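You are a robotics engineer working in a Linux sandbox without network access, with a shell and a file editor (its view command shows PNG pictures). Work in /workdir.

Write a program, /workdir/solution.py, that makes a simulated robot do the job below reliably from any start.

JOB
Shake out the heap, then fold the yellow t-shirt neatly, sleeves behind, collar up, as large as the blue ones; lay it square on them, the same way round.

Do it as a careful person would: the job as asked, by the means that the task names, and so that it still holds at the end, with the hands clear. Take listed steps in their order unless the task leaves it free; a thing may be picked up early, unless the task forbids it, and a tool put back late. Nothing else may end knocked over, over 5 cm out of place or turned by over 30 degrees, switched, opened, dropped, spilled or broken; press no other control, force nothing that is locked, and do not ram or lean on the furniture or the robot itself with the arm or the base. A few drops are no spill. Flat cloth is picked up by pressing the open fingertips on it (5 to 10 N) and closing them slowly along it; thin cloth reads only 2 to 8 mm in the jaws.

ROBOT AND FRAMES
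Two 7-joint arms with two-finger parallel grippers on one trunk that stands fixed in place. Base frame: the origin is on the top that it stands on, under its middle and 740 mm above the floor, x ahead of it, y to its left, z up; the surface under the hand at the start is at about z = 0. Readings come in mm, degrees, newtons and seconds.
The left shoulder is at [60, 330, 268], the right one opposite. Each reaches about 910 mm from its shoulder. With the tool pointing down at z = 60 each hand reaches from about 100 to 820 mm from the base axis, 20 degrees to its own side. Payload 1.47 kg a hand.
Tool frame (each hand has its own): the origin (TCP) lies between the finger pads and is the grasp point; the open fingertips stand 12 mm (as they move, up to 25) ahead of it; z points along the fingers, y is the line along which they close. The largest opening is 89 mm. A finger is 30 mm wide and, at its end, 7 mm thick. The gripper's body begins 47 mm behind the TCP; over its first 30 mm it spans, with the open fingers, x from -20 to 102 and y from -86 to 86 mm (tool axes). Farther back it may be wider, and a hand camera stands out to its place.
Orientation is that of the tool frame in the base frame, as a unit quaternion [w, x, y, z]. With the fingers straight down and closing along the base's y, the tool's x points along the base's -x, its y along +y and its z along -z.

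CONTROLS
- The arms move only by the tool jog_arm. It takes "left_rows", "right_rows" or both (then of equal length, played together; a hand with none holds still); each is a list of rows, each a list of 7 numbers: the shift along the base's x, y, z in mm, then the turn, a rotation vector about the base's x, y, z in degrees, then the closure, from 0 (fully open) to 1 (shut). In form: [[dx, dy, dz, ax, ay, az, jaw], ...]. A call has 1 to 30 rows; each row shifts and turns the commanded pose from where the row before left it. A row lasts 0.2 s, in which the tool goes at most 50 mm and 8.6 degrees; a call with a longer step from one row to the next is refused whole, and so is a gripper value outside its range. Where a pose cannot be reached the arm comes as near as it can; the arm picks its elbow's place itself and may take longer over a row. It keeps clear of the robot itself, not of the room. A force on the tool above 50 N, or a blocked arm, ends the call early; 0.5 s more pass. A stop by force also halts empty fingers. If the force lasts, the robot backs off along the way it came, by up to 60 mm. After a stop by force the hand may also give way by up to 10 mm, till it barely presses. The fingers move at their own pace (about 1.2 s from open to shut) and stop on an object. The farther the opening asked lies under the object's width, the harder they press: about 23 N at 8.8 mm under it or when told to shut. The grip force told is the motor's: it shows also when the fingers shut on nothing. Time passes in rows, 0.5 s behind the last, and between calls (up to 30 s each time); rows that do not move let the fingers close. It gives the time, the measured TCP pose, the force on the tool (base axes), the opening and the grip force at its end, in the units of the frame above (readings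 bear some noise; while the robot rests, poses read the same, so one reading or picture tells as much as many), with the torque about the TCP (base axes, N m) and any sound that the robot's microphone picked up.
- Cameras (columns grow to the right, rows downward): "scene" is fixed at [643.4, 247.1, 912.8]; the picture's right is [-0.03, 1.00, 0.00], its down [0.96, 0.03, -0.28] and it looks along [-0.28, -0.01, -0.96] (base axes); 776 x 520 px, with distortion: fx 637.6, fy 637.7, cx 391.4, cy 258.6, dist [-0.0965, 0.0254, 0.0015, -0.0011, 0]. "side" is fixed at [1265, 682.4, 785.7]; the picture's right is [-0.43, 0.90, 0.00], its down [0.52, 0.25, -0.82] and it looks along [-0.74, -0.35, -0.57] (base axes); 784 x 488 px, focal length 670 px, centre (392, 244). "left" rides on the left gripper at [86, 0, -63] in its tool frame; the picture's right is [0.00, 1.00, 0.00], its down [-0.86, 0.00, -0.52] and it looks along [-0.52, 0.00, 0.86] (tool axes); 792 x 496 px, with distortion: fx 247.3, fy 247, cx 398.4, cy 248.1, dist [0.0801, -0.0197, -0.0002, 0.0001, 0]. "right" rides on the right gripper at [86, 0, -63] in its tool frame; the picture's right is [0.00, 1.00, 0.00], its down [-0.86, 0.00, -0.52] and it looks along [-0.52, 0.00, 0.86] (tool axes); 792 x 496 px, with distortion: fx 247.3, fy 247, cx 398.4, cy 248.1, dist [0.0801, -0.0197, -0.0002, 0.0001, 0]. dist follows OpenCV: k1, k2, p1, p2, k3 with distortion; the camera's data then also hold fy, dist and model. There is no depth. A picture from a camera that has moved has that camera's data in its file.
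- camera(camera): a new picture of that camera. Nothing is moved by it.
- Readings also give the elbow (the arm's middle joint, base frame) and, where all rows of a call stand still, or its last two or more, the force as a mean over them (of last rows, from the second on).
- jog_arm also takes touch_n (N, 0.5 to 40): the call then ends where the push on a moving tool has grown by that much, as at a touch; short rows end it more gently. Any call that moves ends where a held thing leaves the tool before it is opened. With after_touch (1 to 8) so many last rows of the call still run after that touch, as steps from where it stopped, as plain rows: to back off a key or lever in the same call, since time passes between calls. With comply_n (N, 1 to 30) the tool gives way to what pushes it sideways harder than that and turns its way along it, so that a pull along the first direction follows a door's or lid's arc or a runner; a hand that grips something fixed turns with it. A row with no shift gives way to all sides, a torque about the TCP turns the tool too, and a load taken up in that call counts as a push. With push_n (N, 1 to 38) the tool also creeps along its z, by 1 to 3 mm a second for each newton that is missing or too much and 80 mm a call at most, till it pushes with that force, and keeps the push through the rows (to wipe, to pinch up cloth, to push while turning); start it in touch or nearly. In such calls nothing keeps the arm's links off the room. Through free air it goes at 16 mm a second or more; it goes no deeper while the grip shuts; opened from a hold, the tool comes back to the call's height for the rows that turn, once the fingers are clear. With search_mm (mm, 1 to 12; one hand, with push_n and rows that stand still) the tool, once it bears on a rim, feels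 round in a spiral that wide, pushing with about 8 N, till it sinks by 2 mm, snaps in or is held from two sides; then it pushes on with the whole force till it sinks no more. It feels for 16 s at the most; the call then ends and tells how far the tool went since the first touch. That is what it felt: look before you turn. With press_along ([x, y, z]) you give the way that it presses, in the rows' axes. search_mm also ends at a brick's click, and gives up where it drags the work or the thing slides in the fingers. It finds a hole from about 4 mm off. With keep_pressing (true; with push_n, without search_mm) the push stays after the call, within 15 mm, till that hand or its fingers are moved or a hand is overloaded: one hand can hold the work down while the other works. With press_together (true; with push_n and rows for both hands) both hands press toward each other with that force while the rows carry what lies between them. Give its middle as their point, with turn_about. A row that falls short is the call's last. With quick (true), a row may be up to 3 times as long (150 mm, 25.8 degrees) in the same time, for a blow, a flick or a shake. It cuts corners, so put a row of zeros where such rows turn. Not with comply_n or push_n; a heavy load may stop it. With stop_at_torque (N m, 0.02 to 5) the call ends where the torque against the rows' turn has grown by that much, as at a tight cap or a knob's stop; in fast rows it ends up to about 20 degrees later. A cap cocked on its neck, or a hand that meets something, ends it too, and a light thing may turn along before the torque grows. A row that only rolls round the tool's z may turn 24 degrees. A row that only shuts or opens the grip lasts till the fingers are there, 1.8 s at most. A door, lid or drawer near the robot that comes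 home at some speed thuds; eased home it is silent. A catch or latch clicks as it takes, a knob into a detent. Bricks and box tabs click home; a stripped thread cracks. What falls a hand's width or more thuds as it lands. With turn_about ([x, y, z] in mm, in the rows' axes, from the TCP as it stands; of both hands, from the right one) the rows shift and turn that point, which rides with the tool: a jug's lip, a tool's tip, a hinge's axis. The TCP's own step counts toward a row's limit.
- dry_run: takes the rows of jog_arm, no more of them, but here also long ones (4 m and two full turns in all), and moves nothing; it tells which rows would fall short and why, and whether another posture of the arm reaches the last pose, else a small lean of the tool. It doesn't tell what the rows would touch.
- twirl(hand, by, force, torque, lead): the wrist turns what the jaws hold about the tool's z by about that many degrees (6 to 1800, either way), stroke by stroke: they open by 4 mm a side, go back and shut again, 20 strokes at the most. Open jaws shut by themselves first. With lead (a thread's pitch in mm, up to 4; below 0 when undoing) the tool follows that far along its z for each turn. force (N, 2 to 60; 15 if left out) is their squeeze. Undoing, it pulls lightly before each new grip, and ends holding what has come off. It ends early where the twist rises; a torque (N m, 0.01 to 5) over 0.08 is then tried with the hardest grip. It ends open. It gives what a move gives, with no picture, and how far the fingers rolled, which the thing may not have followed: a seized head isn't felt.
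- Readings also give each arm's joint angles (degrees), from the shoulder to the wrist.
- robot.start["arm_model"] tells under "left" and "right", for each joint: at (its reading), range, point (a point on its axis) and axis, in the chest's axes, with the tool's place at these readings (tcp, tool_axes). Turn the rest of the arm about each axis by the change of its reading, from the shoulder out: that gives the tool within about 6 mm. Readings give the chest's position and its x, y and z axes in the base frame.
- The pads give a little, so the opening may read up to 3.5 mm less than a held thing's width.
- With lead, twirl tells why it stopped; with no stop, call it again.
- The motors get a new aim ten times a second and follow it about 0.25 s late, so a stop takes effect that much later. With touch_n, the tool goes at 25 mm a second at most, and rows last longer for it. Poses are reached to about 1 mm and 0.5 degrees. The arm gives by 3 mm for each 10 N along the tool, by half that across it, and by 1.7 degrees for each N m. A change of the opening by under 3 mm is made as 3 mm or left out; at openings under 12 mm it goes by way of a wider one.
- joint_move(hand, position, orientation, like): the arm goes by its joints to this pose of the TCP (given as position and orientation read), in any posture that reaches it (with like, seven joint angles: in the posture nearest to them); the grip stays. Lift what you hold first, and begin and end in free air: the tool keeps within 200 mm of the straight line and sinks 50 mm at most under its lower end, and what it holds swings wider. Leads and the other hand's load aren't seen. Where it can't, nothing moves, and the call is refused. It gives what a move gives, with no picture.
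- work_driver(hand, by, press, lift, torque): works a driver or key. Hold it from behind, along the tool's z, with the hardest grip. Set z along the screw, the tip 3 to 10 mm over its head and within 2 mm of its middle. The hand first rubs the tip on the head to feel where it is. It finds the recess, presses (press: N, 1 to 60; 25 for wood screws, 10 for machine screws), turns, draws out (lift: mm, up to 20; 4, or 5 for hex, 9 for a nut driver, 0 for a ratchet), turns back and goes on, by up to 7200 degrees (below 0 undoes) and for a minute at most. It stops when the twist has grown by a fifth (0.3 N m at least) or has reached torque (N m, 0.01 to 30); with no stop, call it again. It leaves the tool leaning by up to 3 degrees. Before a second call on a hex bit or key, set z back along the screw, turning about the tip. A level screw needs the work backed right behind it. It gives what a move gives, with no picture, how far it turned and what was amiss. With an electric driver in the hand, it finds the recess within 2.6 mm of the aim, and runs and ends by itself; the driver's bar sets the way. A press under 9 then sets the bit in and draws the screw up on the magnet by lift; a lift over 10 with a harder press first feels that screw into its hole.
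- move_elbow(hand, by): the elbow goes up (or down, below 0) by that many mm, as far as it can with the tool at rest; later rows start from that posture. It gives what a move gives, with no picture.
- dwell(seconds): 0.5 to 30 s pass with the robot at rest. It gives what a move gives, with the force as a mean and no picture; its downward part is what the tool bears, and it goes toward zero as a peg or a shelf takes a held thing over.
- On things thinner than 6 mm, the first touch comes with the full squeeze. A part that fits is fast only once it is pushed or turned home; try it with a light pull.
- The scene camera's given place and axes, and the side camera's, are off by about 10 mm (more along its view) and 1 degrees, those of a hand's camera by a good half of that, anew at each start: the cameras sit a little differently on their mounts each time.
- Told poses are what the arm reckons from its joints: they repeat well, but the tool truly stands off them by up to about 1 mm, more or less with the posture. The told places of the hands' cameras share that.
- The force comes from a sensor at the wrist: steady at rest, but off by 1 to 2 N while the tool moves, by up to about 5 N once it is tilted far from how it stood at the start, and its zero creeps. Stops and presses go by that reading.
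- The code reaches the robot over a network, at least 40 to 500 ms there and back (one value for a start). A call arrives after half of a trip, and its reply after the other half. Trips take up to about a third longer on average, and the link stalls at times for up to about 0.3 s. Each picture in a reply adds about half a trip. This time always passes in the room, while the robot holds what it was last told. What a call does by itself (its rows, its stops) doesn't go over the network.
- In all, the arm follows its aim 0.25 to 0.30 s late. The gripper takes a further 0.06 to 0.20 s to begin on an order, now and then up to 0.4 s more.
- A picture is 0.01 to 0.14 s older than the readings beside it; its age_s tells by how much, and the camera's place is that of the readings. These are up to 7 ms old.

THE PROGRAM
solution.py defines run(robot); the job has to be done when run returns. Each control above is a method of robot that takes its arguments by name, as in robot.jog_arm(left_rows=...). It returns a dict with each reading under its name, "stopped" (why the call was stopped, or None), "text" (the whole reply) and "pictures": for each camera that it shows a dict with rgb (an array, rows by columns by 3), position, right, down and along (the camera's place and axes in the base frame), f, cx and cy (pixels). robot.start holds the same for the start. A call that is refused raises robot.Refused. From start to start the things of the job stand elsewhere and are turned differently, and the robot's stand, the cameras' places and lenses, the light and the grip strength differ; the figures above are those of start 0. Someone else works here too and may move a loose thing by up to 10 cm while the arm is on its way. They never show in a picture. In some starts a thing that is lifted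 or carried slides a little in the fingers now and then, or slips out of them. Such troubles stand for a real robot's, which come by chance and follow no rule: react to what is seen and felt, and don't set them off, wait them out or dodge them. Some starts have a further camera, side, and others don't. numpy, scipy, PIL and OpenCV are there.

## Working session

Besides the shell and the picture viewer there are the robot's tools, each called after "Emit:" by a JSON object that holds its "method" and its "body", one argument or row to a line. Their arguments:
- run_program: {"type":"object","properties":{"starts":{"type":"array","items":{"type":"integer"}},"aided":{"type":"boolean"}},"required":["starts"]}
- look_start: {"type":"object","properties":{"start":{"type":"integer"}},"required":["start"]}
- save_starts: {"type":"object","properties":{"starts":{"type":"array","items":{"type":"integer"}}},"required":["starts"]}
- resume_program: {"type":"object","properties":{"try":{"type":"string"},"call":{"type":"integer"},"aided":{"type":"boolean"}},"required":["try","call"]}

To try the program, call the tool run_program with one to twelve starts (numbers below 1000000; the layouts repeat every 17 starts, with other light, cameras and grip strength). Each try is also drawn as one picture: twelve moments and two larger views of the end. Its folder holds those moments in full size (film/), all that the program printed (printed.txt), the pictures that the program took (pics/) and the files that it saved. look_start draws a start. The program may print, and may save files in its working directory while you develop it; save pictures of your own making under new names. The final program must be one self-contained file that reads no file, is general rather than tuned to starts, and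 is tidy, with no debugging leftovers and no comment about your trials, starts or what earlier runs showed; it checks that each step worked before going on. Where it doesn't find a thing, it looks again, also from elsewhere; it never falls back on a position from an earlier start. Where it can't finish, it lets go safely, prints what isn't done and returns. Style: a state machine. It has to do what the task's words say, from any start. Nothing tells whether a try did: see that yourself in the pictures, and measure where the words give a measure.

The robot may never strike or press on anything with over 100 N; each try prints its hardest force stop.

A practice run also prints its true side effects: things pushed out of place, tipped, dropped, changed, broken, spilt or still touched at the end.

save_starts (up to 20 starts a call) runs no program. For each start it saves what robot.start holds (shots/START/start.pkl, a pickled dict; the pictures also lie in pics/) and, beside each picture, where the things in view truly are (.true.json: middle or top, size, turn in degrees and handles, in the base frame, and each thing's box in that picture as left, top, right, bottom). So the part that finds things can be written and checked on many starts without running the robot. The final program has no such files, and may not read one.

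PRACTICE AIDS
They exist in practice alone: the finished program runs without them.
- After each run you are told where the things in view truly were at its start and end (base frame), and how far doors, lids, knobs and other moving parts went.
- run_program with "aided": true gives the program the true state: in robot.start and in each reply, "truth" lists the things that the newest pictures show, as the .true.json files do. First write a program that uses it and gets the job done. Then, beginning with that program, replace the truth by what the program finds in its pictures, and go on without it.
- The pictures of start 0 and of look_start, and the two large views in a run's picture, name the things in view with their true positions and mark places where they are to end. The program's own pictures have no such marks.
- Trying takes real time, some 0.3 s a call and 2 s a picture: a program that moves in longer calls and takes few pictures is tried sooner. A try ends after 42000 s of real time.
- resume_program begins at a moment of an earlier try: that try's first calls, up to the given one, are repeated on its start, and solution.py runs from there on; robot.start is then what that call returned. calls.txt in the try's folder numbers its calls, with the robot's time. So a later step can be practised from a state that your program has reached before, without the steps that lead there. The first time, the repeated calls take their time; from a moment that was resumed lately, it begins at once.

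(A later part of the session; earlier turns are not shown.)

View /tmp/m.jpg

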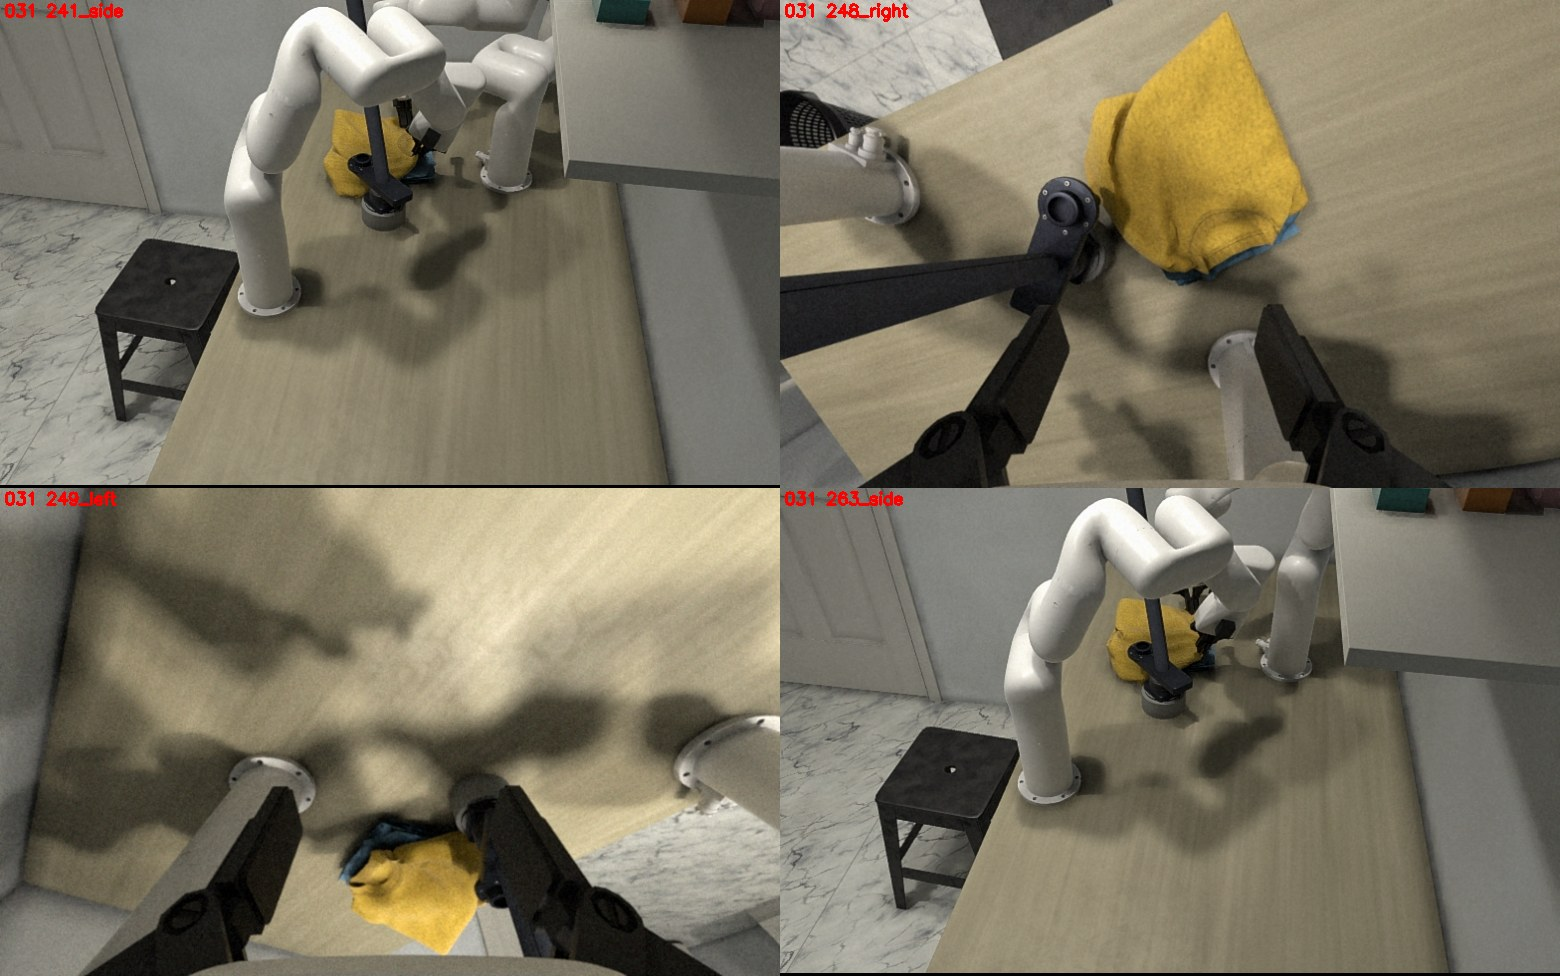

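```bash
cd /workdir; export OPENBLAS_NUM_THREADS=1; cat > /tmp/c1.py <<'E'
import sys; sys.path.insert(0,'/workdir/dev')
from lib import *
R=list(recs('/workdir/runs/031_start111/log.pkl'))
def pose(r,h):
    w,x,y,z=r[h+'_orientation']; return np.array(r[h+'_position']),Rotation.from_quat([x,y,z,w]).as_matrix()
P={h:pose(R[198][2],h) for h in HANDS}
for n in (200,201):
    k=R[n][1]
    for i in range(len(k['left_rows'])):
        for h in HANDS:
            row=np.array(k[h+'_rows'][i]); P[h]=P[h][0]+row[:3],spin(np.radians(row[3:6]))@P[h][1]
        l,r=(P[h][0]+TIP*P[h][1][:,2] for h in HANDS); e=r+35*unit(r-l)
        print(n+1,i,l.round(),r.round(),'span %.0f'%norm(l-r),'edge',e[:2].round(),'to knob %.0f foot %.0f'%(segment_distance(np.array([-72,0]),l[:2],e[:2]),segment_distance(np.zeros(2),l[:2],e[:2])),'tool z r',P['right'][1][:,2].round(2)*10,'close',P['right'][1][:,1].round(2)*10)
E
python /tmp/c1.py; grep -a -A14 "TAKE 12" runs/031_start113/printed.txt | cut -c1-150 | tail -8
```

```text
201 0 [599. -35.  42.] [ 651. -142.   40.] span 118 edge [ 666. -173.] to knob 672 foot 600 tool z r [-1.4  3.  -9.4] close [ 9.5 -2.2 -2.1]
201 1 [580. -41.  70.] [ 635. -150.   70.] span 122 edge [ 651. -181.] to knob 653 foot 581 tool z r [-2.3  3.6 -9. ] close [ 9.2 -2.3 -3.2]
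201 2 [550. -55. 104.] [ 605. -164.  103.] span 122 edge [ 621. -195.] to knob 624 foot 553 tool z r [-2.8  3.2 -9.1] close [ 9.1 -2.  -3.5]
201 3 [520. -70. 138.] [ 575. -178.  136.] span 122 edge [ 591. -209.] to knob 596 foot 525 tool z r [-3.3  2.8 -9. ] close [ 9.  -1.8 -3.9]
201 4 [490. -83. 172.] [ 545. -192.  170.] span 122 edge [ 561. -224.] to knob 569 foot 498 tool z r [-3.8  2.3 -9. ] close [ 8.9 -1.6 -4.2]
201 5 [476. -80. 192.] [ 532. -188.  191.] span 122 edge [ 548. -219.] to knob 554 foot 483 tool z r [-3.9  2.2 -8.9] close [ 8.9 -1.6 -4.3]
201 6 [462. -76. 213.] [ 519. -184.  212.] span 122 edge [ 535. -215.] to knob 540 foot 468 tool z r [-4.   2.1 -8.9] close [ 8.8 -1.6 -4.4]
201 7 [448. -72. 234.] [ 506. -180.  233.] span 122 edge [ 522. -211.] to knob 525 foot 454 tool z r [-4.1  2.  -8.9] close [ 8.8 -1.7 -4.5]
201 8 [435. -68. 255.] [ 492. -176.  254.] span 122 edge [ 509. -207.] to knob 511 foot 440 tool z r [-4.3  1.8 -8.9] close [ 8.7 -1.7 -4.6]
201 9 [392. -42. 258.] [ 457. -138.  258.] span 116 edge [ 476. -167.] to knob 466 foot 395 tool z r [-4.6  1.6 -8.7] close [ 8.7 -0.9 -4.8]
201 10 [350. -15. 261.] [ 421. -100.  263.] span 112 edge [ 443. -127.] to knob 422 foot 350 tool z r [-5.   1.4 -8.6] close [ 8.6 -0.2 -5.1]
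201 11 [307.  12. 265.] [385. -63. 268.] span 109 edge [411. -87.] to knob 379 foot 307 tool z r [-5.3  1.2 -8.4] close [ 8.5  0.6 -5.3]
201 12 [264.  39. 269.] [350. -26. 272.] span 108 edge [378. -47.] to knob 338 foot 267 tool z r [-5.6  0.9 -8.2] close [ 8.2  1.3 -5.5]
201 13 [221.  67. 273.] [315.  12. 277.] span 109 edge [345.  -6.] to knob 300 foot 230 tool z r [-5.9  0.6 -8.1] close [ 8.   2.  -5.7]
201 14 [177.  94. 277.] [279.  49. 282.] span 112 edge [311.  35.] to knob 266 foot 200 tool z r [-6.2  0.2 -7.9] close [ 7.6  2.7 -5.9]
201 15 [133. 121. 282.] [244.  86. 286.] span 116 edge [277.  76.] to knob 238 foot 180 tool z r [-6.4 -0.1 -7.7] close [ 7.2  3.4 -6. ]
201 16 [ 89. 148. 287.] [209. 124. 291.] span 122 edge [243. 116.] to knob 219 foot 173 tool z r [-6.6 -0.5 -7.5] close [ 6.8  4.  -6.2]
201 17 [ 45. 160. 289.] [165. 137. 292.] span 122 edge [199. 131.] to knob 198 foot 166 tool z r [-6.3 -0.9 -7.7] close [ 6.6  4.6 -5.9]
201 18 [  1. 171. 291.] [121. 151. 293.] span 122 edge [155. 145.] to knob 186 foot 169 tool z r [-6.  -1.3 -7.9] close [ 6.4  5.2 -5.7]
201 19 [-44. 183. 293.] [ 76. 165. 294.] span 122 edge [111. 160.] to knob 185 foot 174 tool z r [-5.7 -1.6 -8.1] close [ 6.1  5.7 -5.4]
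201 20 [-88. 194. 295.] [ 33. 179. 295.] span 122 edge [ 67. 175.] to knob 191 foot 182 tool z r [-5.3 -1.9 -8.2] close [ 5.8  6.3 -5.2]
201 21 [-117.  170.  289.] [  2. 148. 288.] span 121 edge [ 36. 142.] to knob 159 foot 146 tool z r [-5.  -3.2 -8.1] close [ 5.7  5.8 -5.8]
201 22 [-146.  146.  283.] [-29. 118. 283.] span 120 edge [  5. 110.] to knob 125 foot 110 tool z r [-4.5 -4.5 -7.7] close [ 5.6  5.3 -6.4]
201 23 [-174.  122.  277.] [-60.  88. 278.] span 120 edge [-26.  78.] to knob 87 foot 82 tool z r [-4.  -5.7 -7.2] close [ 5.5  4.7 -6.9]
201 24 [-203.   99.  271.] [-91.  58. 273.] span 120 edge [-58.  46.] to knob 48 foot 74 tool z r [-3.5 -6.8 -6.5] close [ 5.5  4.1 -7.3]
201 25 [-232.   75.  266.] [-121.   28.  268.] span 120 edge [-89.  15.] to knob 22 foot 90 tool z r [-3.  -7.7 -5.6] close [ 5.5  3.4 -7.6]
201 26 [-261.   51.  260.] [-152.   -1.  264.] span 121 edge [-120.  -16.] to knob 51 foot 121 tool z r [-2.4 -8.5 -4.6] close [ 5.6  2.7 -7.8]
201 27 [-290.   27.  255.] [-182.  -30.  261.] span 122 edge [-151.  -46.] to knob 92 foot 158 tool z r [-1.9 -9.2 -3.5] close [ 5.7  1.9 -8. ]
202 0 [-286.   23.  210.] [-179.  -32.  213.] span 120 edge [-148.  -48.] to knob 90 foot 156 tool z r [-1.9 -8.7 -4.4] close [ 6.2  2.4 -7.5]
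202 1 [-276.   42.  190.] [-170.  -14.  192.] span 120 edge [-139.  -30.] to knob 73 foot 142 tool z r [-2.2 -8.1 -5.4] close [ 6.8  2.7 -6.8]
202 2 [-266.   60.  171.] [-160.    4.  172.] span 120 edge [-129.  -12.] to knob 59 foot 130 tool z r [-2.4 -7.4 -6.3] close [ 7.3  2.9 -6.2]
202 3 [-257.   78.  151.] [-151.   23.  151.] span 120 edge [-120.    7.] to knob 48 foot 120 tool z r [-2.4 -6.6 -7.1] close [ 7.8  3.  -5.4]
202 4 [-247.   96.  132.] [-140.   42.  131.] span 120 edge [-109.   25.] to knob 45 foot 112 tool z r [-2.4 -5.7 -7.9] close [ 8.3  3.  -4.7]
202 5 [-236.  117.  119.] [-130.   61.  117.] span 120 edge [-99.  45.] to knob 53 foot 109 tool z r [-3.  -4.7 -8.3] close [ 8.3  3.  -4.7]
202 6 [-225.  137.  107.] [-119.   82.  103.] span 120 edge [-88.  66.] to knob 67 foot 110 tool z r [-3.5 -3.6 -8.6] close [ 8.3  3.1 -4.7]
202 7 [-215.  157.   94.] [-109.  102.   90.] span 120 edge [-77.  86.] to knob 86 foot 116 tool z r [-4.  -2.4 -8.8] close [ 8.3  3.1 -4.7]
202 8 [-204.  177.   82.] [-98. 122.  77.] span 120 edge [-67. 106.] to knob 106 foot 125 tool z r [-4.5 -1.3 -8.8] close [ 8.3  3.2 -4.6]
202 9 [-195.  194.   74.] [-88. 139.  70.] span 120 edge [-57. 123.] to knob 124 foot 136 tool z r [-4.5 -1.  -8.9] close [ 7.8  4.4 -4.4]
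202 10 [-186.  211.   67.] [-79. 157.  63.] span 120 edge [-48. 141.] to knob 143 foot 149 tool z r [-4.5 -0.7 -8.9] close [ 7.3  5.5 -4.1]
292 camera right  | think 0.4 real 2/7080 t 582.5(+0.0) 
  AIM right [-3.  -4.5] 0s
293 jog_arm 4  | think 0.4 real 13/7093 t 585.7(+3.2)  l[313, 554, 40] w55.9 f1 r[235, 388, 41] w55.9 f1
294 jog_arm 4 push | think 0.0 real 73/7166 t 588.5(+2.8)  l[319, 532, 36] w6.3 f3 r[257, 397, 36] w7.8 f4
  PINCH l w6.3 z11 r w7.8 z14 0s
295 camera left  | think 0.0 real 7/7173 t 588.5(+0.0) 
296 jog_arm 17  | think 0.0 real 142/7315 t 593.0(+4.5)  l[386, -26, 266] w5.9 f3 r[230, -80, 276] w6.7 f1
297 jog_arm 12  | think 0.0 real 110/7425 t 596.3(+3.3)  l[330, 177, 82] w5.9 f2 r[162, 132, 87] w6.7 f1
```

```bash
cd /workdir; export OPENBLAS_NUM_THREADS=1; dev/f.sh 031_start116 200 | grep -v -a -E "NECK|PINCH"; grep -a REHEARSE runs/031_start116/printed.txt | cut -c1-120; cat dev/spots.py; python dev/z.py 3 530 031_start116/pics/000_scene.png 031_start116/pics/000_side.png 031_start116/c0[4-9].jpg 031_start116/c10.jpg
```

```text
  PILE [ 499.3 -317.9    0. ] 209.8 [214.3 244.1] BLUE [496.0, -321.0, 31.0] 210.0
  SEE 1 area 33752 open 0 flat 0 face 0 [] None T 0.18 top 131.0 cross 8 clock 116
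  HOLD one sure 0.04  spot [346, -24] 156 side 1 keep 0 lift 1 s0.2 l[229, 16, 7]>[332, -18, 9] 2s
  SEE 2 area 40776 open 0 flat 0 face 0 [] None T 0.23 top 65.0 cross 4 clock 1660
  HOLD one sure 0.45  spot [346, -24] 156 side 1 keep 0 lift 1 s0.2 l[135, 114, 12]>[332, -18, 11] 2s
  SEE 3 area 51360 open 0 flat 0 face 0 [] None T 0.3 top 63.0 cross -19 clock 2237
  HOLD one sure 0.82  spot [346, -24] 156 side 1 keep 0 lift 1 s0.3 l[344, -32, 7]>[332, -18, 9] 2s
  SEE 4 area 73072 open 0 flat 0 face 0 [] None T 0.41 top 51.0 cross 55 clock 2774
  HOLD one sure 0.34  spot [346, -24] 156 side 1 keep 0 lift 1 s0.1 l[317, -53, 7]>[332, -18, 9] 2s
  SEE 5 area 63492 open 0 flat 0 face 0 [] None T 0.36 top 42.0 cross -42 clock 3353
  HOLD HS sure 0.24  spot [282, -300] 48 side -1 keep 0 lift 1 s3.3 l[-86, 251, 11]>[121, -135, 15] r[162, 142, 7]>[463, -443, 52] 17s
  TROUBLE Trouble('there is no free way for the arms')
  SEE 6 area 73848 open 0 flat 0 face 0 [] None T 0.42 top 105.0 cross 57 clock 4242
  HOLD HH sure 0.28  spot [325, -512] 24 side -1 keep 0 lift 1 s1.3 l[250, -101, 10]>[275, -362, 17] r[560, -276, 47]>[403, -650, 10] 7s
  SEE 7 area 96872 open 0 flat 0 face 0 [] None T 0.54 top 64.0 cross -17 clock 4930
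  HOLD HS sure 0.55  spot [304, -321] 48 side -1 keep 0 lift 1 s0.3 l[260, -362, 12]>[143, -156, 9] r[379, -661, 9]>[484, -464, 35] 4s
  SEE 8 area 118104 open 0 flat 0 face 0 [] None T 0.65 top 73.0 cross -27 clock 5781
  HOLD AA sure 0.90  spot [155, -258] 48 side -1 keep 0 lift 1 s0.7 l[234, -90, 9]>[54, -146, 10] r[508, -92, 7]>[276, -347, 15] 7s
  FACE -1 cross -139 call 184 frame [427.   53.2] 228.8
  SEE 9 area 149544 open 1 flat 0 face -1 [1.6 0.5 1.6 0.2 1.1] ([427, 53], 229) T 0.8 top 37.0 cross -139 clock 6479
  HOLD HH sure 1.00 straight spot [367, -469] 48 side -1 keep -1 lift 1 s0.2 l[302, 142, 9]>[268, -360, 10] r[538, -62, 3]>[487, -557, 10] 20s
  FACE 1 cross 130 call 211 frame [ 359.1 -473.5] 49.9
  SEE 10 area 152104 open 1 flat 1 face 1 [1.  0.1 1.  0.6 1. ] ([359, -474], 50) T 0.83 top 53.0 cross 130 clock 7006
  TROUBLE NoWay('the shirt does not lie on the bare table')
  HOLD HH sure 1.00  spot [452, -597] 60 side -1 keep -1 lift 1 s1.6 l[266, -370, 9]>[323, -505, 21] r[489, -564, 3]>[596, -662, 10] 35s
Not done: the yellow shirt does not lie folded on the pile. Stopped while shaking the shirt out: time cap.
  REHEARSE FAILED the arms cannot fold the side in where the shirt lies 2s
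  REHEARSE FAILED the arms cannot fold the side in where the shirt lies 2s
  REHEARSE FAILED the arms cannot fold the side in where the shirt lies 3s
  REHEARSE FAILED the arms cannot fold the side in where the shirt lies 8s
  REHEARSE FAILED the arms cannot fold the side in where the shirt lies 1s
  REHEARSE FAILED the shirt does not lie on the bare table 1s
  REHEARSE FAILED the shirt does not lie on the bare table 1s
  REHEARSE FAILED the arms cannot fold the side in where the shirt lies 5s
  REHEARSE FAILED the shirt does not lie on the bare table 1s
  REHEARSE FAILED the shirt does not lie on the bare table 1s
  REHEARSE FAILED the shirt does not lie on the bare table 1s
  REHEARSE FAILED the shirt does not lie on the bare table 1s
  REHEARSE FAILED the shirt does not lie on the bare table 1s
  REHEARSE FAILED the shirt does not lie on the bare table 1s
  REHEARSE FAILED the shirt does not lie on the bare table 1s
  REHEARSE FAILED the shirt does not lie on the bare table 1s
  REHEARSE FAILED the shirt does not lie on the bare table 1s
  REHEARSE FAILED the shirt does not lie on the bare table 1s
  REHEARSE FAILED the shirt does not lie on the bare table 1s
import sys; sys.path.insert(0,'/workdir/dev')
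from lib import *
from mock0 import Kin
PILES={2:(-211,99,50),3:(-262,231,44),4:(-268,172,38),5:(-237,176,20),6:(-201,173,65),7:(-189,150,49),9:(-164,121,61),10:(-172,147,35),12:(-227,122,50),13:(-271,166,27),16:(-295,261,60),15:(-213,-390,130)}
SIZE=np.array([215.,244.])
def true_pile(i):
    k=Kin(i); b=[t for t in k.truth if 'blue' in t['name']]
    if b and i%17 not in(15,): return Box(b[0]['centre'],b[0]['yaw']+90,(210,233),41.)
    x,y,a=PILES[i%17]; return Box([x,y,0],a,(210,233),41.)
def handler(i):
    k=Kin(i); k.room.pile=true_pile(i); return Handler(Body(k),k.room)
def canvas(h):
    room=h.room; im=np.full((440,440,3),255,'u1'); px=lambda p:np.stack([220-p[...,1]/4.6,240-p[...,0]/4.6],-1).astype('i4')
    c=np.array([(room.end-a)*room.axes[0]+(room.wall-b)*room.axes[1] for a,b in((0,0),(1430,0),(1430,810),(0,810))]); cv2.fillPoly(im,[px(c)],(190,215,225)); cv2.line(im,px(c[0]),px(c[1]),(0,0,0),3)
    for p in h.planner.posts: cv2.circle(im,px(p),int(p[2]/4.6),(60,60,60),-1)
    cv2.fillPoly(im,[px(room.pile.corners())],(200,140,60)); cv2.circle(im,px(room.pile.at([0,100])),4,(90,40,0),-1); return im,px
def describe(c,full=True):
    if not c: return print('  no course')
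    print('  COURSE strain %.1f cost %.1f'%(c.strain,c.cost),len(c.stages),'stages')
    for k in range(c.count*full):
        print('    ',k,*['%s %s yaw %4.0f lean %2.0f to %4.0f |'%(h[0],p.round(),bearing(f[:,0]),np.degrees(np.arccos(-f[2,2])),bearing(f[:,2])) for h,(p,f) in c.poses(k).items()])
def sheet(ims,cols=3):
    while len(ims)%cols: ims.append(ims[0]*0)
    cv2.imwrite('/tmp/m.jpg',np.vstack([np.hstack(ims[i:i+cols]) for i in range(0,len(ims),cols)]))
```

View /tmp/m.jpg

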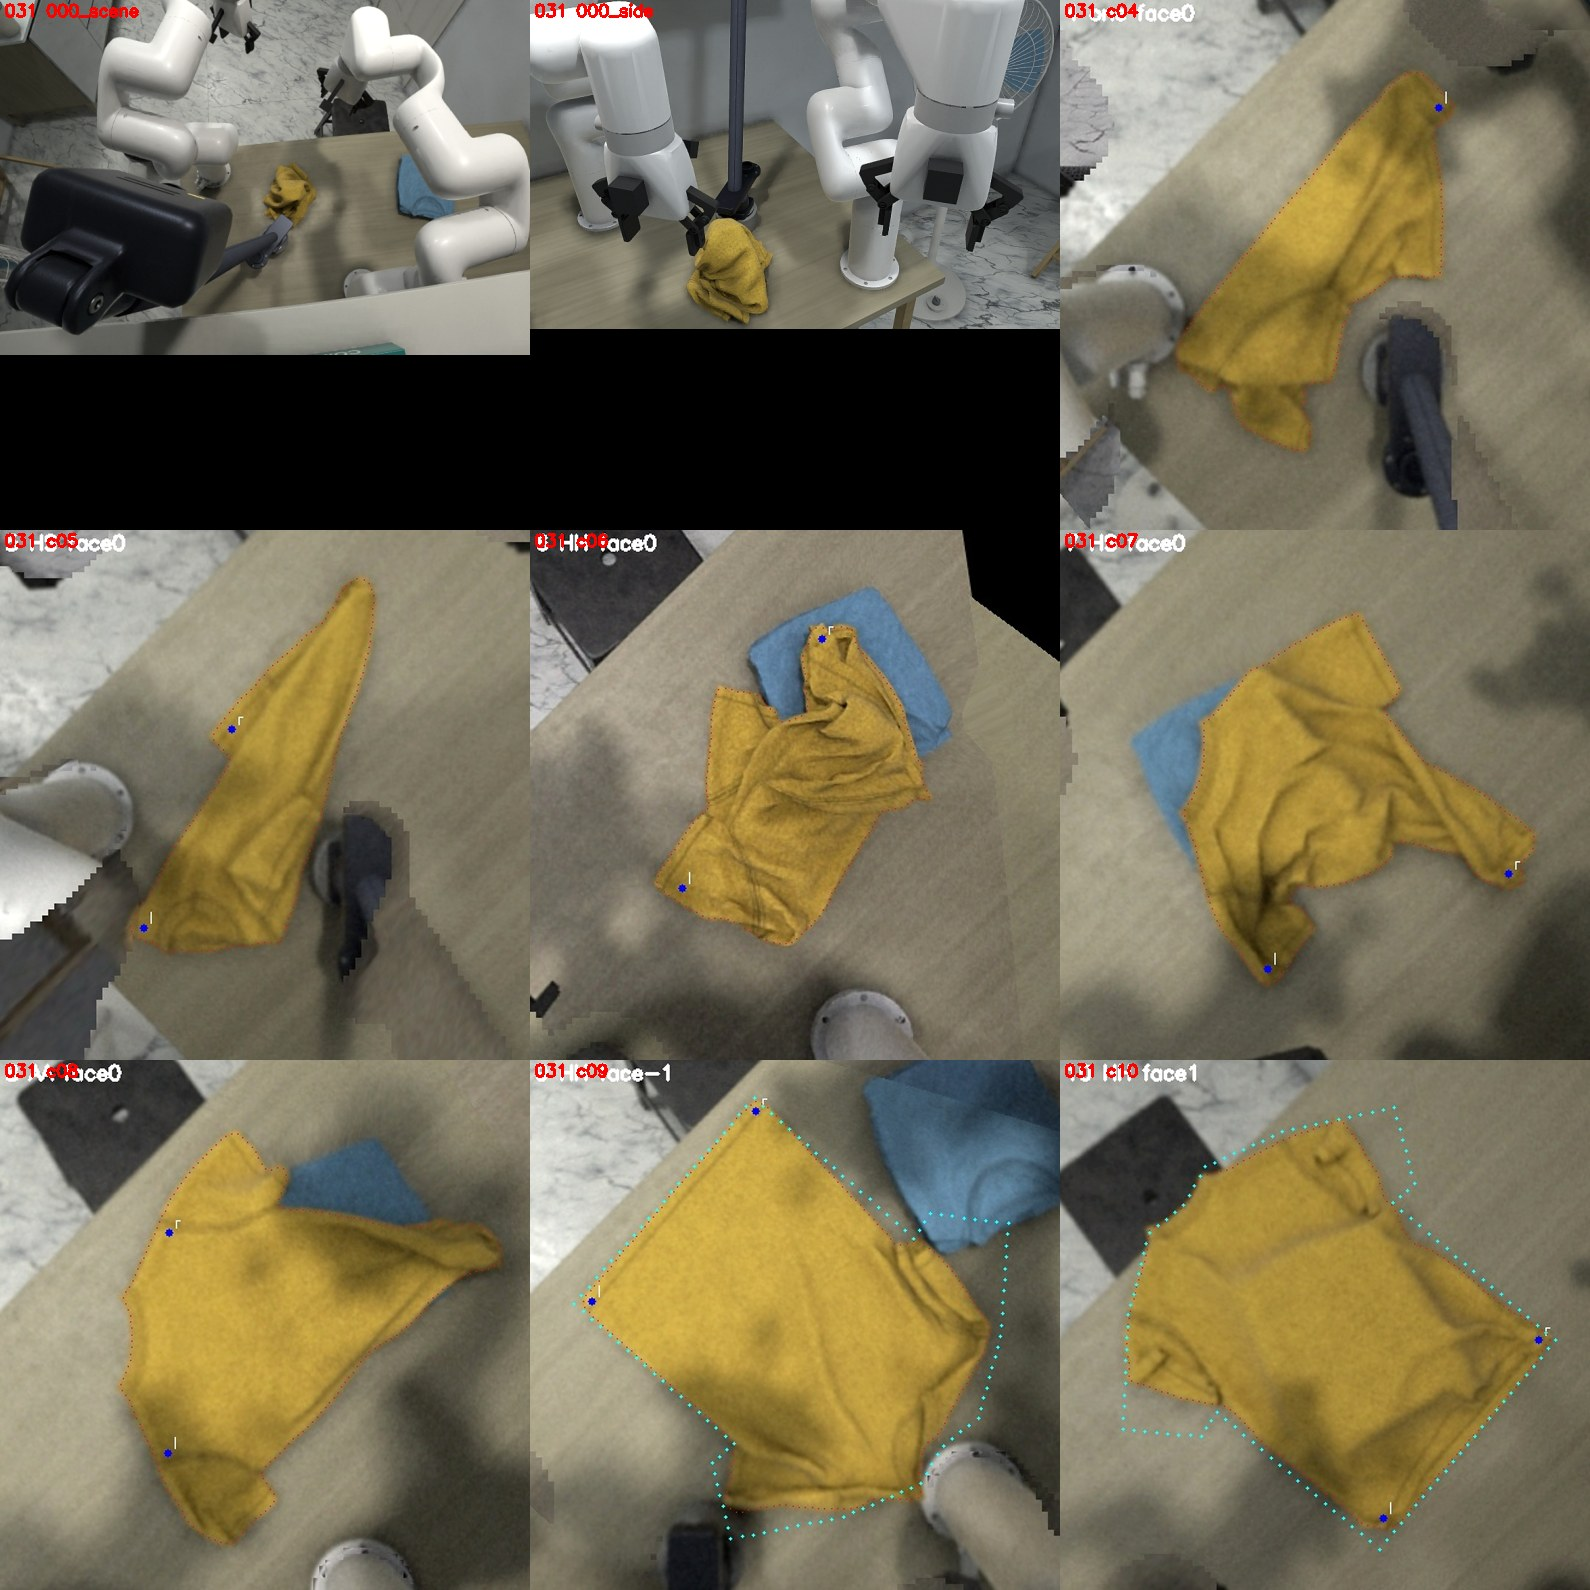

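```bash
cd /workdir; export OPENBLAS_NUM_THREADS=1; cat dev/mock0.py | head -70; cat dev/why.py; cat > /tmp/s1.py <<'E'
import sys; sys.path.insert(0,'/workdir/dev')
import spots
from spots import *
def true_pile(i):
    k=Kin(i); b=[t for t in k.truth if 'blue' in t['name']]
    if b and i%17 not in(15,): return Box(b[0]['centre'],b[0]['yaw']+90,SIZE,41.)
    x,y,a=PILES[i%17]; return Box([x,y,0],a,SIZE,41.)
spots.true_pile=true_pile
ims=[]
for i in (14,15,31,32):
    h=handler(i); im,px=canvas(h); print(i,h.room.pile.origin,h.room.pile.angle,h.bases)
    g=np.stack(np.meshgrid(np.arange(-1000,1000,20.),np.arange(-1000,1000,20.),[8.]),-1).reshape(-1,3); g=g[h.room.on_table(g)>0]
    L,R=(h.reach[a].cost(g)<12 for a in HANDS)
    for p,l,r in zip(px(g),L,R):
        if l or r: cv2.circle(im,p,1,(0,160,0) if l and r else (255,0,0) if l else (0,0,255),-1)
    ims.append(cv2.resize(im,None,fx=1.6,fy=1.6))
sheet(ims,2)
E
python /tmp/s1.py
```

```text
"""kinematics-only stand-in for the robot: catches exceptions"""
import sys; sys.path.insert(0,'/workdir/dev')
from lib import *
class Refused(Exception): pass
class Kin:
    Refused=Refused
    def __init__(s,i):
        s.start=start(i); s.arms=arms_of(s.start); s.q={h:np.radians(s.start[h+'_joint angles']) for h in HANDS}; s.w={h:88.8 for h in HANDS}; s.t=0
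        a,e,w=ROOMS[i%17]; s.room=Room(a,e,w); s.pl=Planner(s.arms,s.room); s.minc=999; s.i=i
        th={}
        for f in glob.glob(f'/workdir/shots/{i}/pics/*.true.json'):
            for t in json.load(open(f))['things']: th[(t['name'],t['centre'][2])]=t
        s.truth=s.start['truth']=sorted(th.values(),key=lambda t:(t['name'][0]!='y',-t['centre'][2]))
    def reply(s,stopped=None):
        r=dict(stopped=stopped,text='',time=round(s.t,1),truth=s.truth)
        for h in HANDS:
            p,R=s.arms[h].pose(s.q[h][None]); x,y,z,w=Rotation.from_matrix(R[0]).as_quat()
            r.update({h+'_position':p[0].tolist(),h+'_orientation':[w,x,y,z],h+'_joint angles':np.degrees(s.q[h]).tolist(),h+'_width':max(s.w[h],4),h+'_force':[0,0,0],h+'_gripper_force':0})
        return r
    def check(s,what):
        c=min(s.pl.clearance(h,s.q[h][None],s.arms[other(h)].spheres(s.q[other(h)][None])[0])[0] for h in HANDS)
        if c<10 and c<s.minc-3: print('   MOCK clearance',round(c),what,{h:(round(s.room.gaps(s.arms[h].spheres(s.q[h][None])[0])[4:].min()),int(s.room.gaps(s.arms[h].spheres(s.q[h][None])[0])[4:].argmin()+4),round(s.pl.clearance(h,s.q[h][None])[0]),s.arms[h].pose(s.q[h][None])[0][0].round().tolist()) for h in HANDS})
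        s.minc=c if c<10 else 999
    def jog_arm(s,left_rows=None,right_rows=None,quick=False,**k):
        rows={h:np.array(r) for h,r in(('left',left_rows),('right',right_rows)) if r is not None}
        cmd={h:[a[0] for a in s.arms[h].pose(s.q[h][None])] for h in rows}; n=len(next(iter(rows.values())))
        assert n<=30 and not(quick and 'push_n' in k)
        for j in range(n):
            for h,r in rows.items():
                assert norm(r[j,:3])<=50*(1+2*quick) and norm(r[j,3:6])<=8.6*(1+2*quick) and 0<=r[j,6]<=1,r[j]
                cmd[h]=[cmd[h][0]+r[j,:3],spin(np.radians(r[j,3:6]))@cmd[h][1]]
                q,m=s.arms[h].follow(s.q[h][None],*cmd[h],4); s.q[h]=q[0]; s.w[h]=89*(1-r[j,6])
                if m[0]>10: print('   MOCK miss',h,m)
            s.check('jog')
        s.t+=n*.2+.5; return s.reply()
    def joint_move(s,hand,position,orientation,like):
        a=s.q[hand]; b=np.radians(like)
        for t in np.linspace(0,1,12): s.q[hand]=a+t*(b-a); s.check('jm')
        s.t+=1.5+np.abs(b-a).max()*1.5; return s.reply()
    def dry_run(s,**k): return dict(text='',stopped=None)
    def dwell(s,seconds): s.t+=seconds; return s.reply()
    def camera(s,camera):
        p=dict(s.start['pictures'][camera])
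        if camera in HANDS:
            P,R=[a[0] for a in s.arms[camera].pose(s.q[camera][None])]; ax=CAMERA_AXES@R.T
            p.update(position=P+R@CAMERA_PLACE,right=ax[0],down=ax[1],along=ax[2])
        v=View(p); im=np.zeros_like(p['rgb']); im[:]=(130,120,100)
        cv2.fillPoly(im,[v.project(np.array(s.truth[0]['corners'])*[1,1,0]).astype('i4')],(150,120,40)); p['rgb']=im
        return dict(stopped=None,text='',pictures={camera:p},truth=s.truth)
import sys; sys.path.insert(0,'/workdir/dev')
from land import *
def why(c,least=2.0):
    pl=c.planner; out=[]; cen={}
    for h in c.hands:
        arm=pl.arms[h]; q=c.postures[h]; cen[h]=ce=arm.spheres(q); room=pl.room.gaps(ce)[:,4:]
        own=sphere_gaps(ce[:,WRIST:],RADII[WRIST:],ce[:,:SHOULDER+1],RADII[:SHOULDER+1])+5
        sp=np.degrees(np.minimum(q-arm.limits[:,0],arm.limits[:,1]-q)); sp[:,3]=np.minimum(sp[:,3],(np.degrees(q[:,3])-STRAIGHT_ELBOW)/2)
        m=np.array([norm(arm.pose(q[k:k+1])[0][0]-c.poses(s)[h][0]) for k,s in enumerate(c.stages)])
        for n,v,o,f in(('room',room,4,lambda g:(40-g)/9),('own',own,WRIST,lambda g:(40-g)/9),('joint',sp,1,lambda g:(10-g)/2.5),('miss',-m[:,None],0,lambda g:-g/3-1)):
            k,j=np.unravel_index(v.argmin(),v.shape)
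            if f(v.min())>least: out.append(f'{h[0]} {n}#{j+o} {v.min():.0f} @{c.stages[k]:.1f}')
    if len(c.hands)==2:
        g=sphere_gaps(cen['left'],RADII,cen['right'],RADII); k,j=np.unravel_index(g.argmin(),g.shape)
        if (40-g.min())/9>least: out.append(f'pair#{j} {g.min():.0f} @{c.stages[k]:.1f}')
        l,r=cen['left'],cen['right']; cloth=l[...,-1:,:2]+np.linspace(0,1,6)[:,None]*(r-l)[...,-1:,:2]; g=sphere_gaps(cloth,-20,pl.posts[:,:2],pl.posts[:,2]); k,j=np.unravel_index(g.argmin(),g.shape)
        if (40-g.min())/9>least: out.append(f'cloth {g.min():.0f} @{c.stages[k]:.1f}')
    return 'strain %.1f cost %.0f '%(c.strain,c.cost)+', '.join(out)
if __name__=='__main__':
    i=int(sys.argv[1]); h=handler(i); c=Carrier(h,SIZE); pile=h.room.pile; x,y,a=PACK[i]; p=Box([x,y,0],a,(208,230)); o=drawn(p.corners())
    pol=Course.polish
    def polish(s,*a):
        b=s.cost; t=time.time(); r=pol(s,*a); print('    draft %.0f ->'%b,why(s),'%.1fs'%(time.time()-t),flush=True); return r
    Course.polish=polish
    for short,turn in eval(sys.argv[2]):
        g=Box(pile.origin+short*heading(pile.angle+turn/2),pile.angle+turn,p.size); print(short,turn,g.origin.round(),[(round(float(w[0])),list(w[1])) for w in h.hands_for(c.edge_grips(o,p)[::8])])
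        l=c.lift(o,p,g)
        if l: describe(l)
14 [ 496. -321.    0.] 210.0 {'left': array([ 59.9, 330. ,   0. ]), 'right': array([  59.9, -330. ,    0. ])}
15 [-213. -390.    0.] 130 {'left': array([ 59.9, 330. ,   0. ]), 'right': array([  59.9, -330. ,    0. ])}Traceback (most recent call last):
  File "/tmp/s1.py", line 11, in <module>
    h=handler(i); im,px=canvas(h); print(i,h.room.pile.origin,h.room.pile.angle,h.bases)
  File "/workdir/dev/spots.py", line 11, in handler
    k=Kin(i); k.room.pile=true_pile(i); return Handler(Body(k),k.room)
                          ~~~~~~~~~^^^
  File "/tmp/s1.py", line 7, in true_pile
    x,y,a=PILES[i%17]; return Box([x,y,0],a,SIZE,41.)
          ~~~~~^^^^^^
KeyError: 14
```

View /tmp/m.jpg

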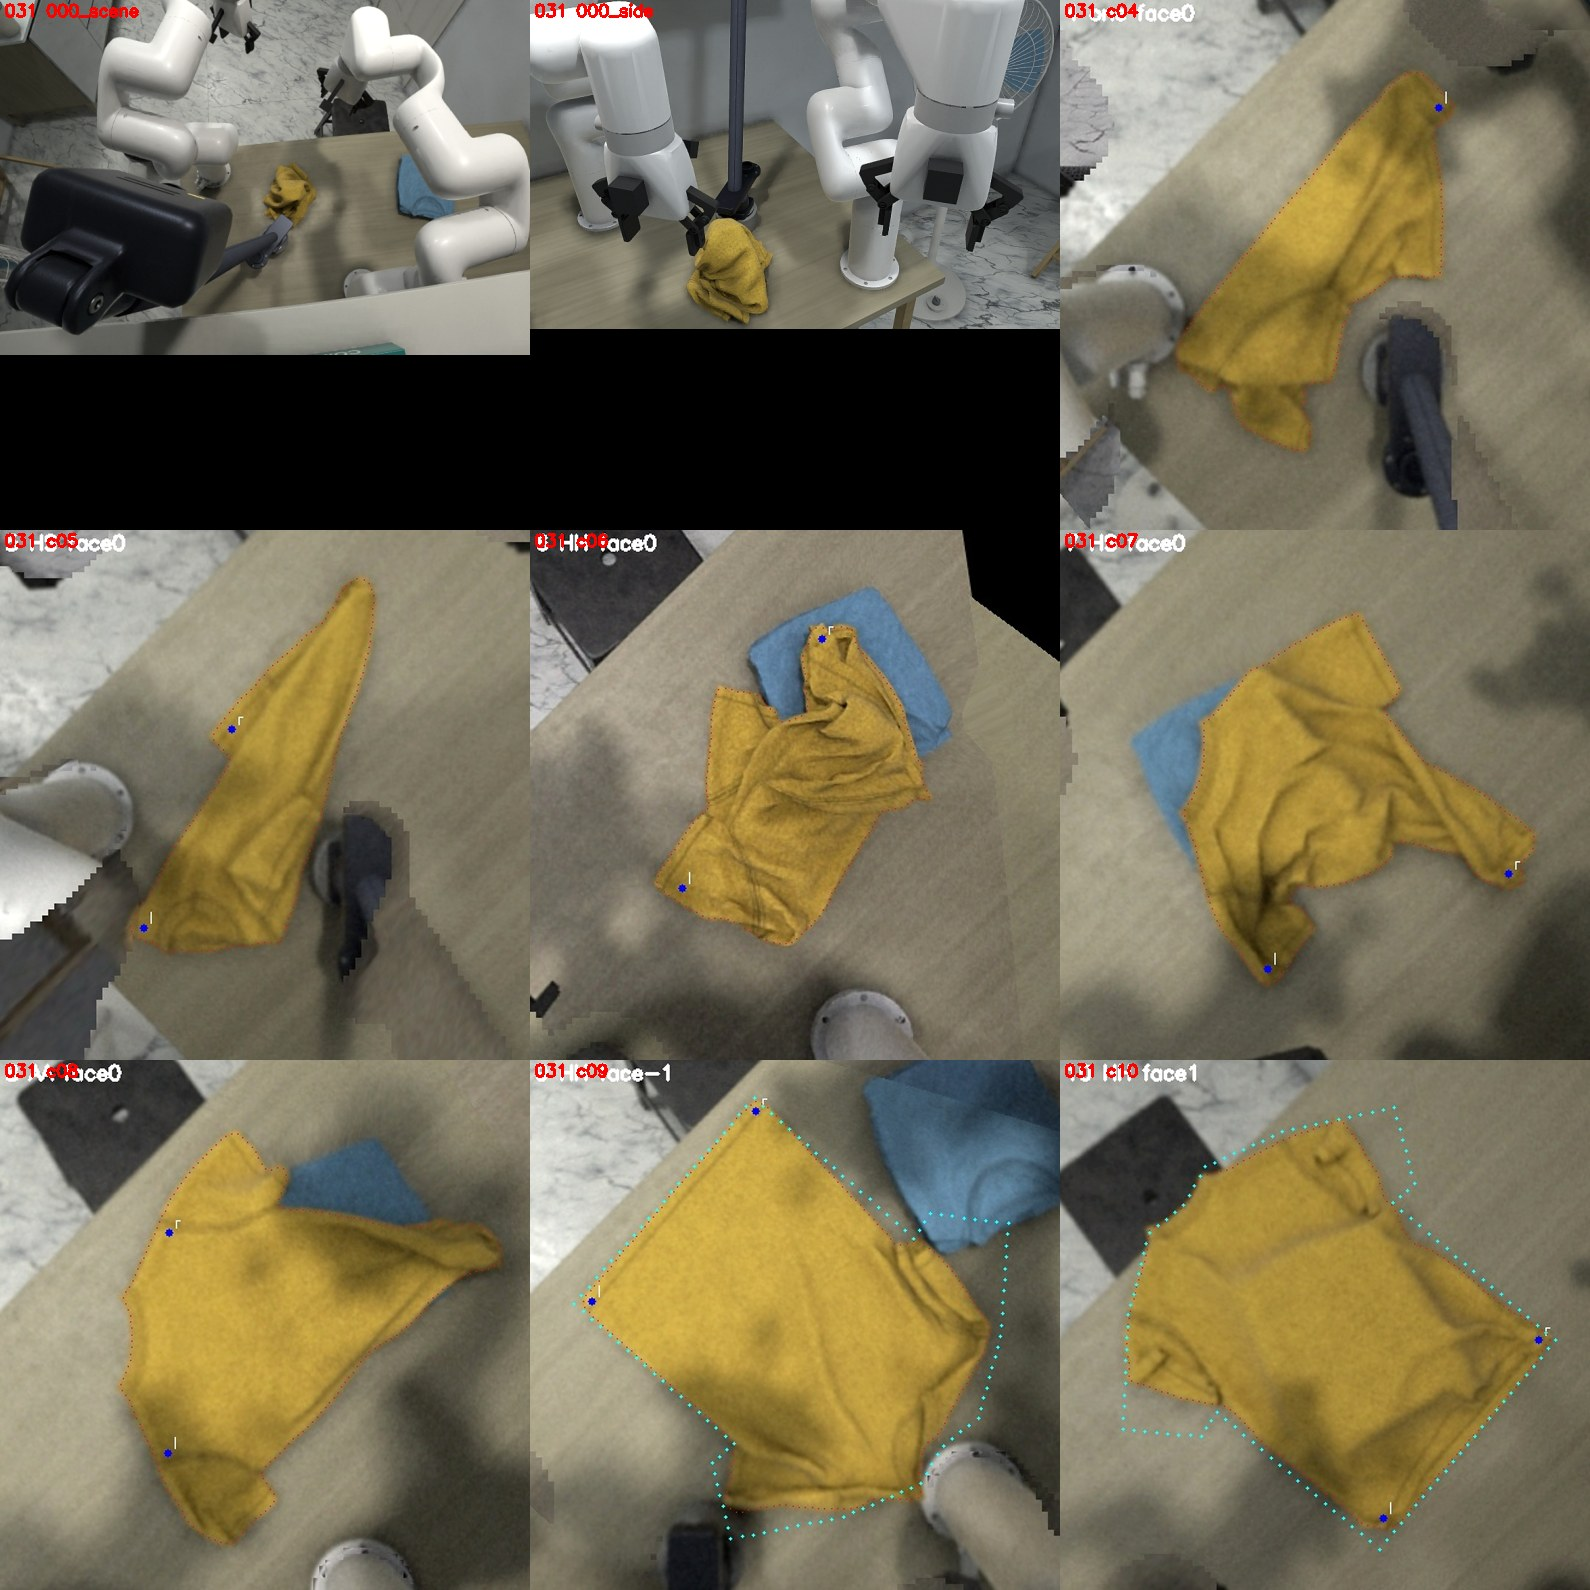

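```bash
cd /workdir; export OPENBLAS_NUM_THREADS=1; python - <<'E'
import re
s=open('dev/spots.py').read()
s=s.replace("15:(-213,-390,130)}","15:(-213,-390,130),14:(496,-321,210)}").replace("(210,233),41.","SIZE,41.")
open('dev/spots.py','w').write(s)
E
cat > /tmp/s1.py <<'E'
import sys; sys.path.insert(0,'/workdir/dev')
from spots import *
ims=[]
for i in (14,15):
    h=handler(i); im,px=canvas(h)
    g=np.stack(np.meshgrid(np.arange(-1000,1000,25.),np.arange(-1000,1000,25.),[8.]),-1).reshape(-1,3); g=g[h.room.on_table(g)>0]
    L,R=(h.reach[a].cost(g)<12 for a in HANDS)
    for p,l,r in zip(px(g),L,R):
        if l or r: cv2.circle(im,p,1,(0,160,0) if l and r else (255,0,0) if l else (0,0,255),-1)
    ims.append(cv2.resize(im,None,fx=1.6,fy=1.6))
sheet(ims,2)
E
python /tmp/s1.py
```

```text
(no output)
```

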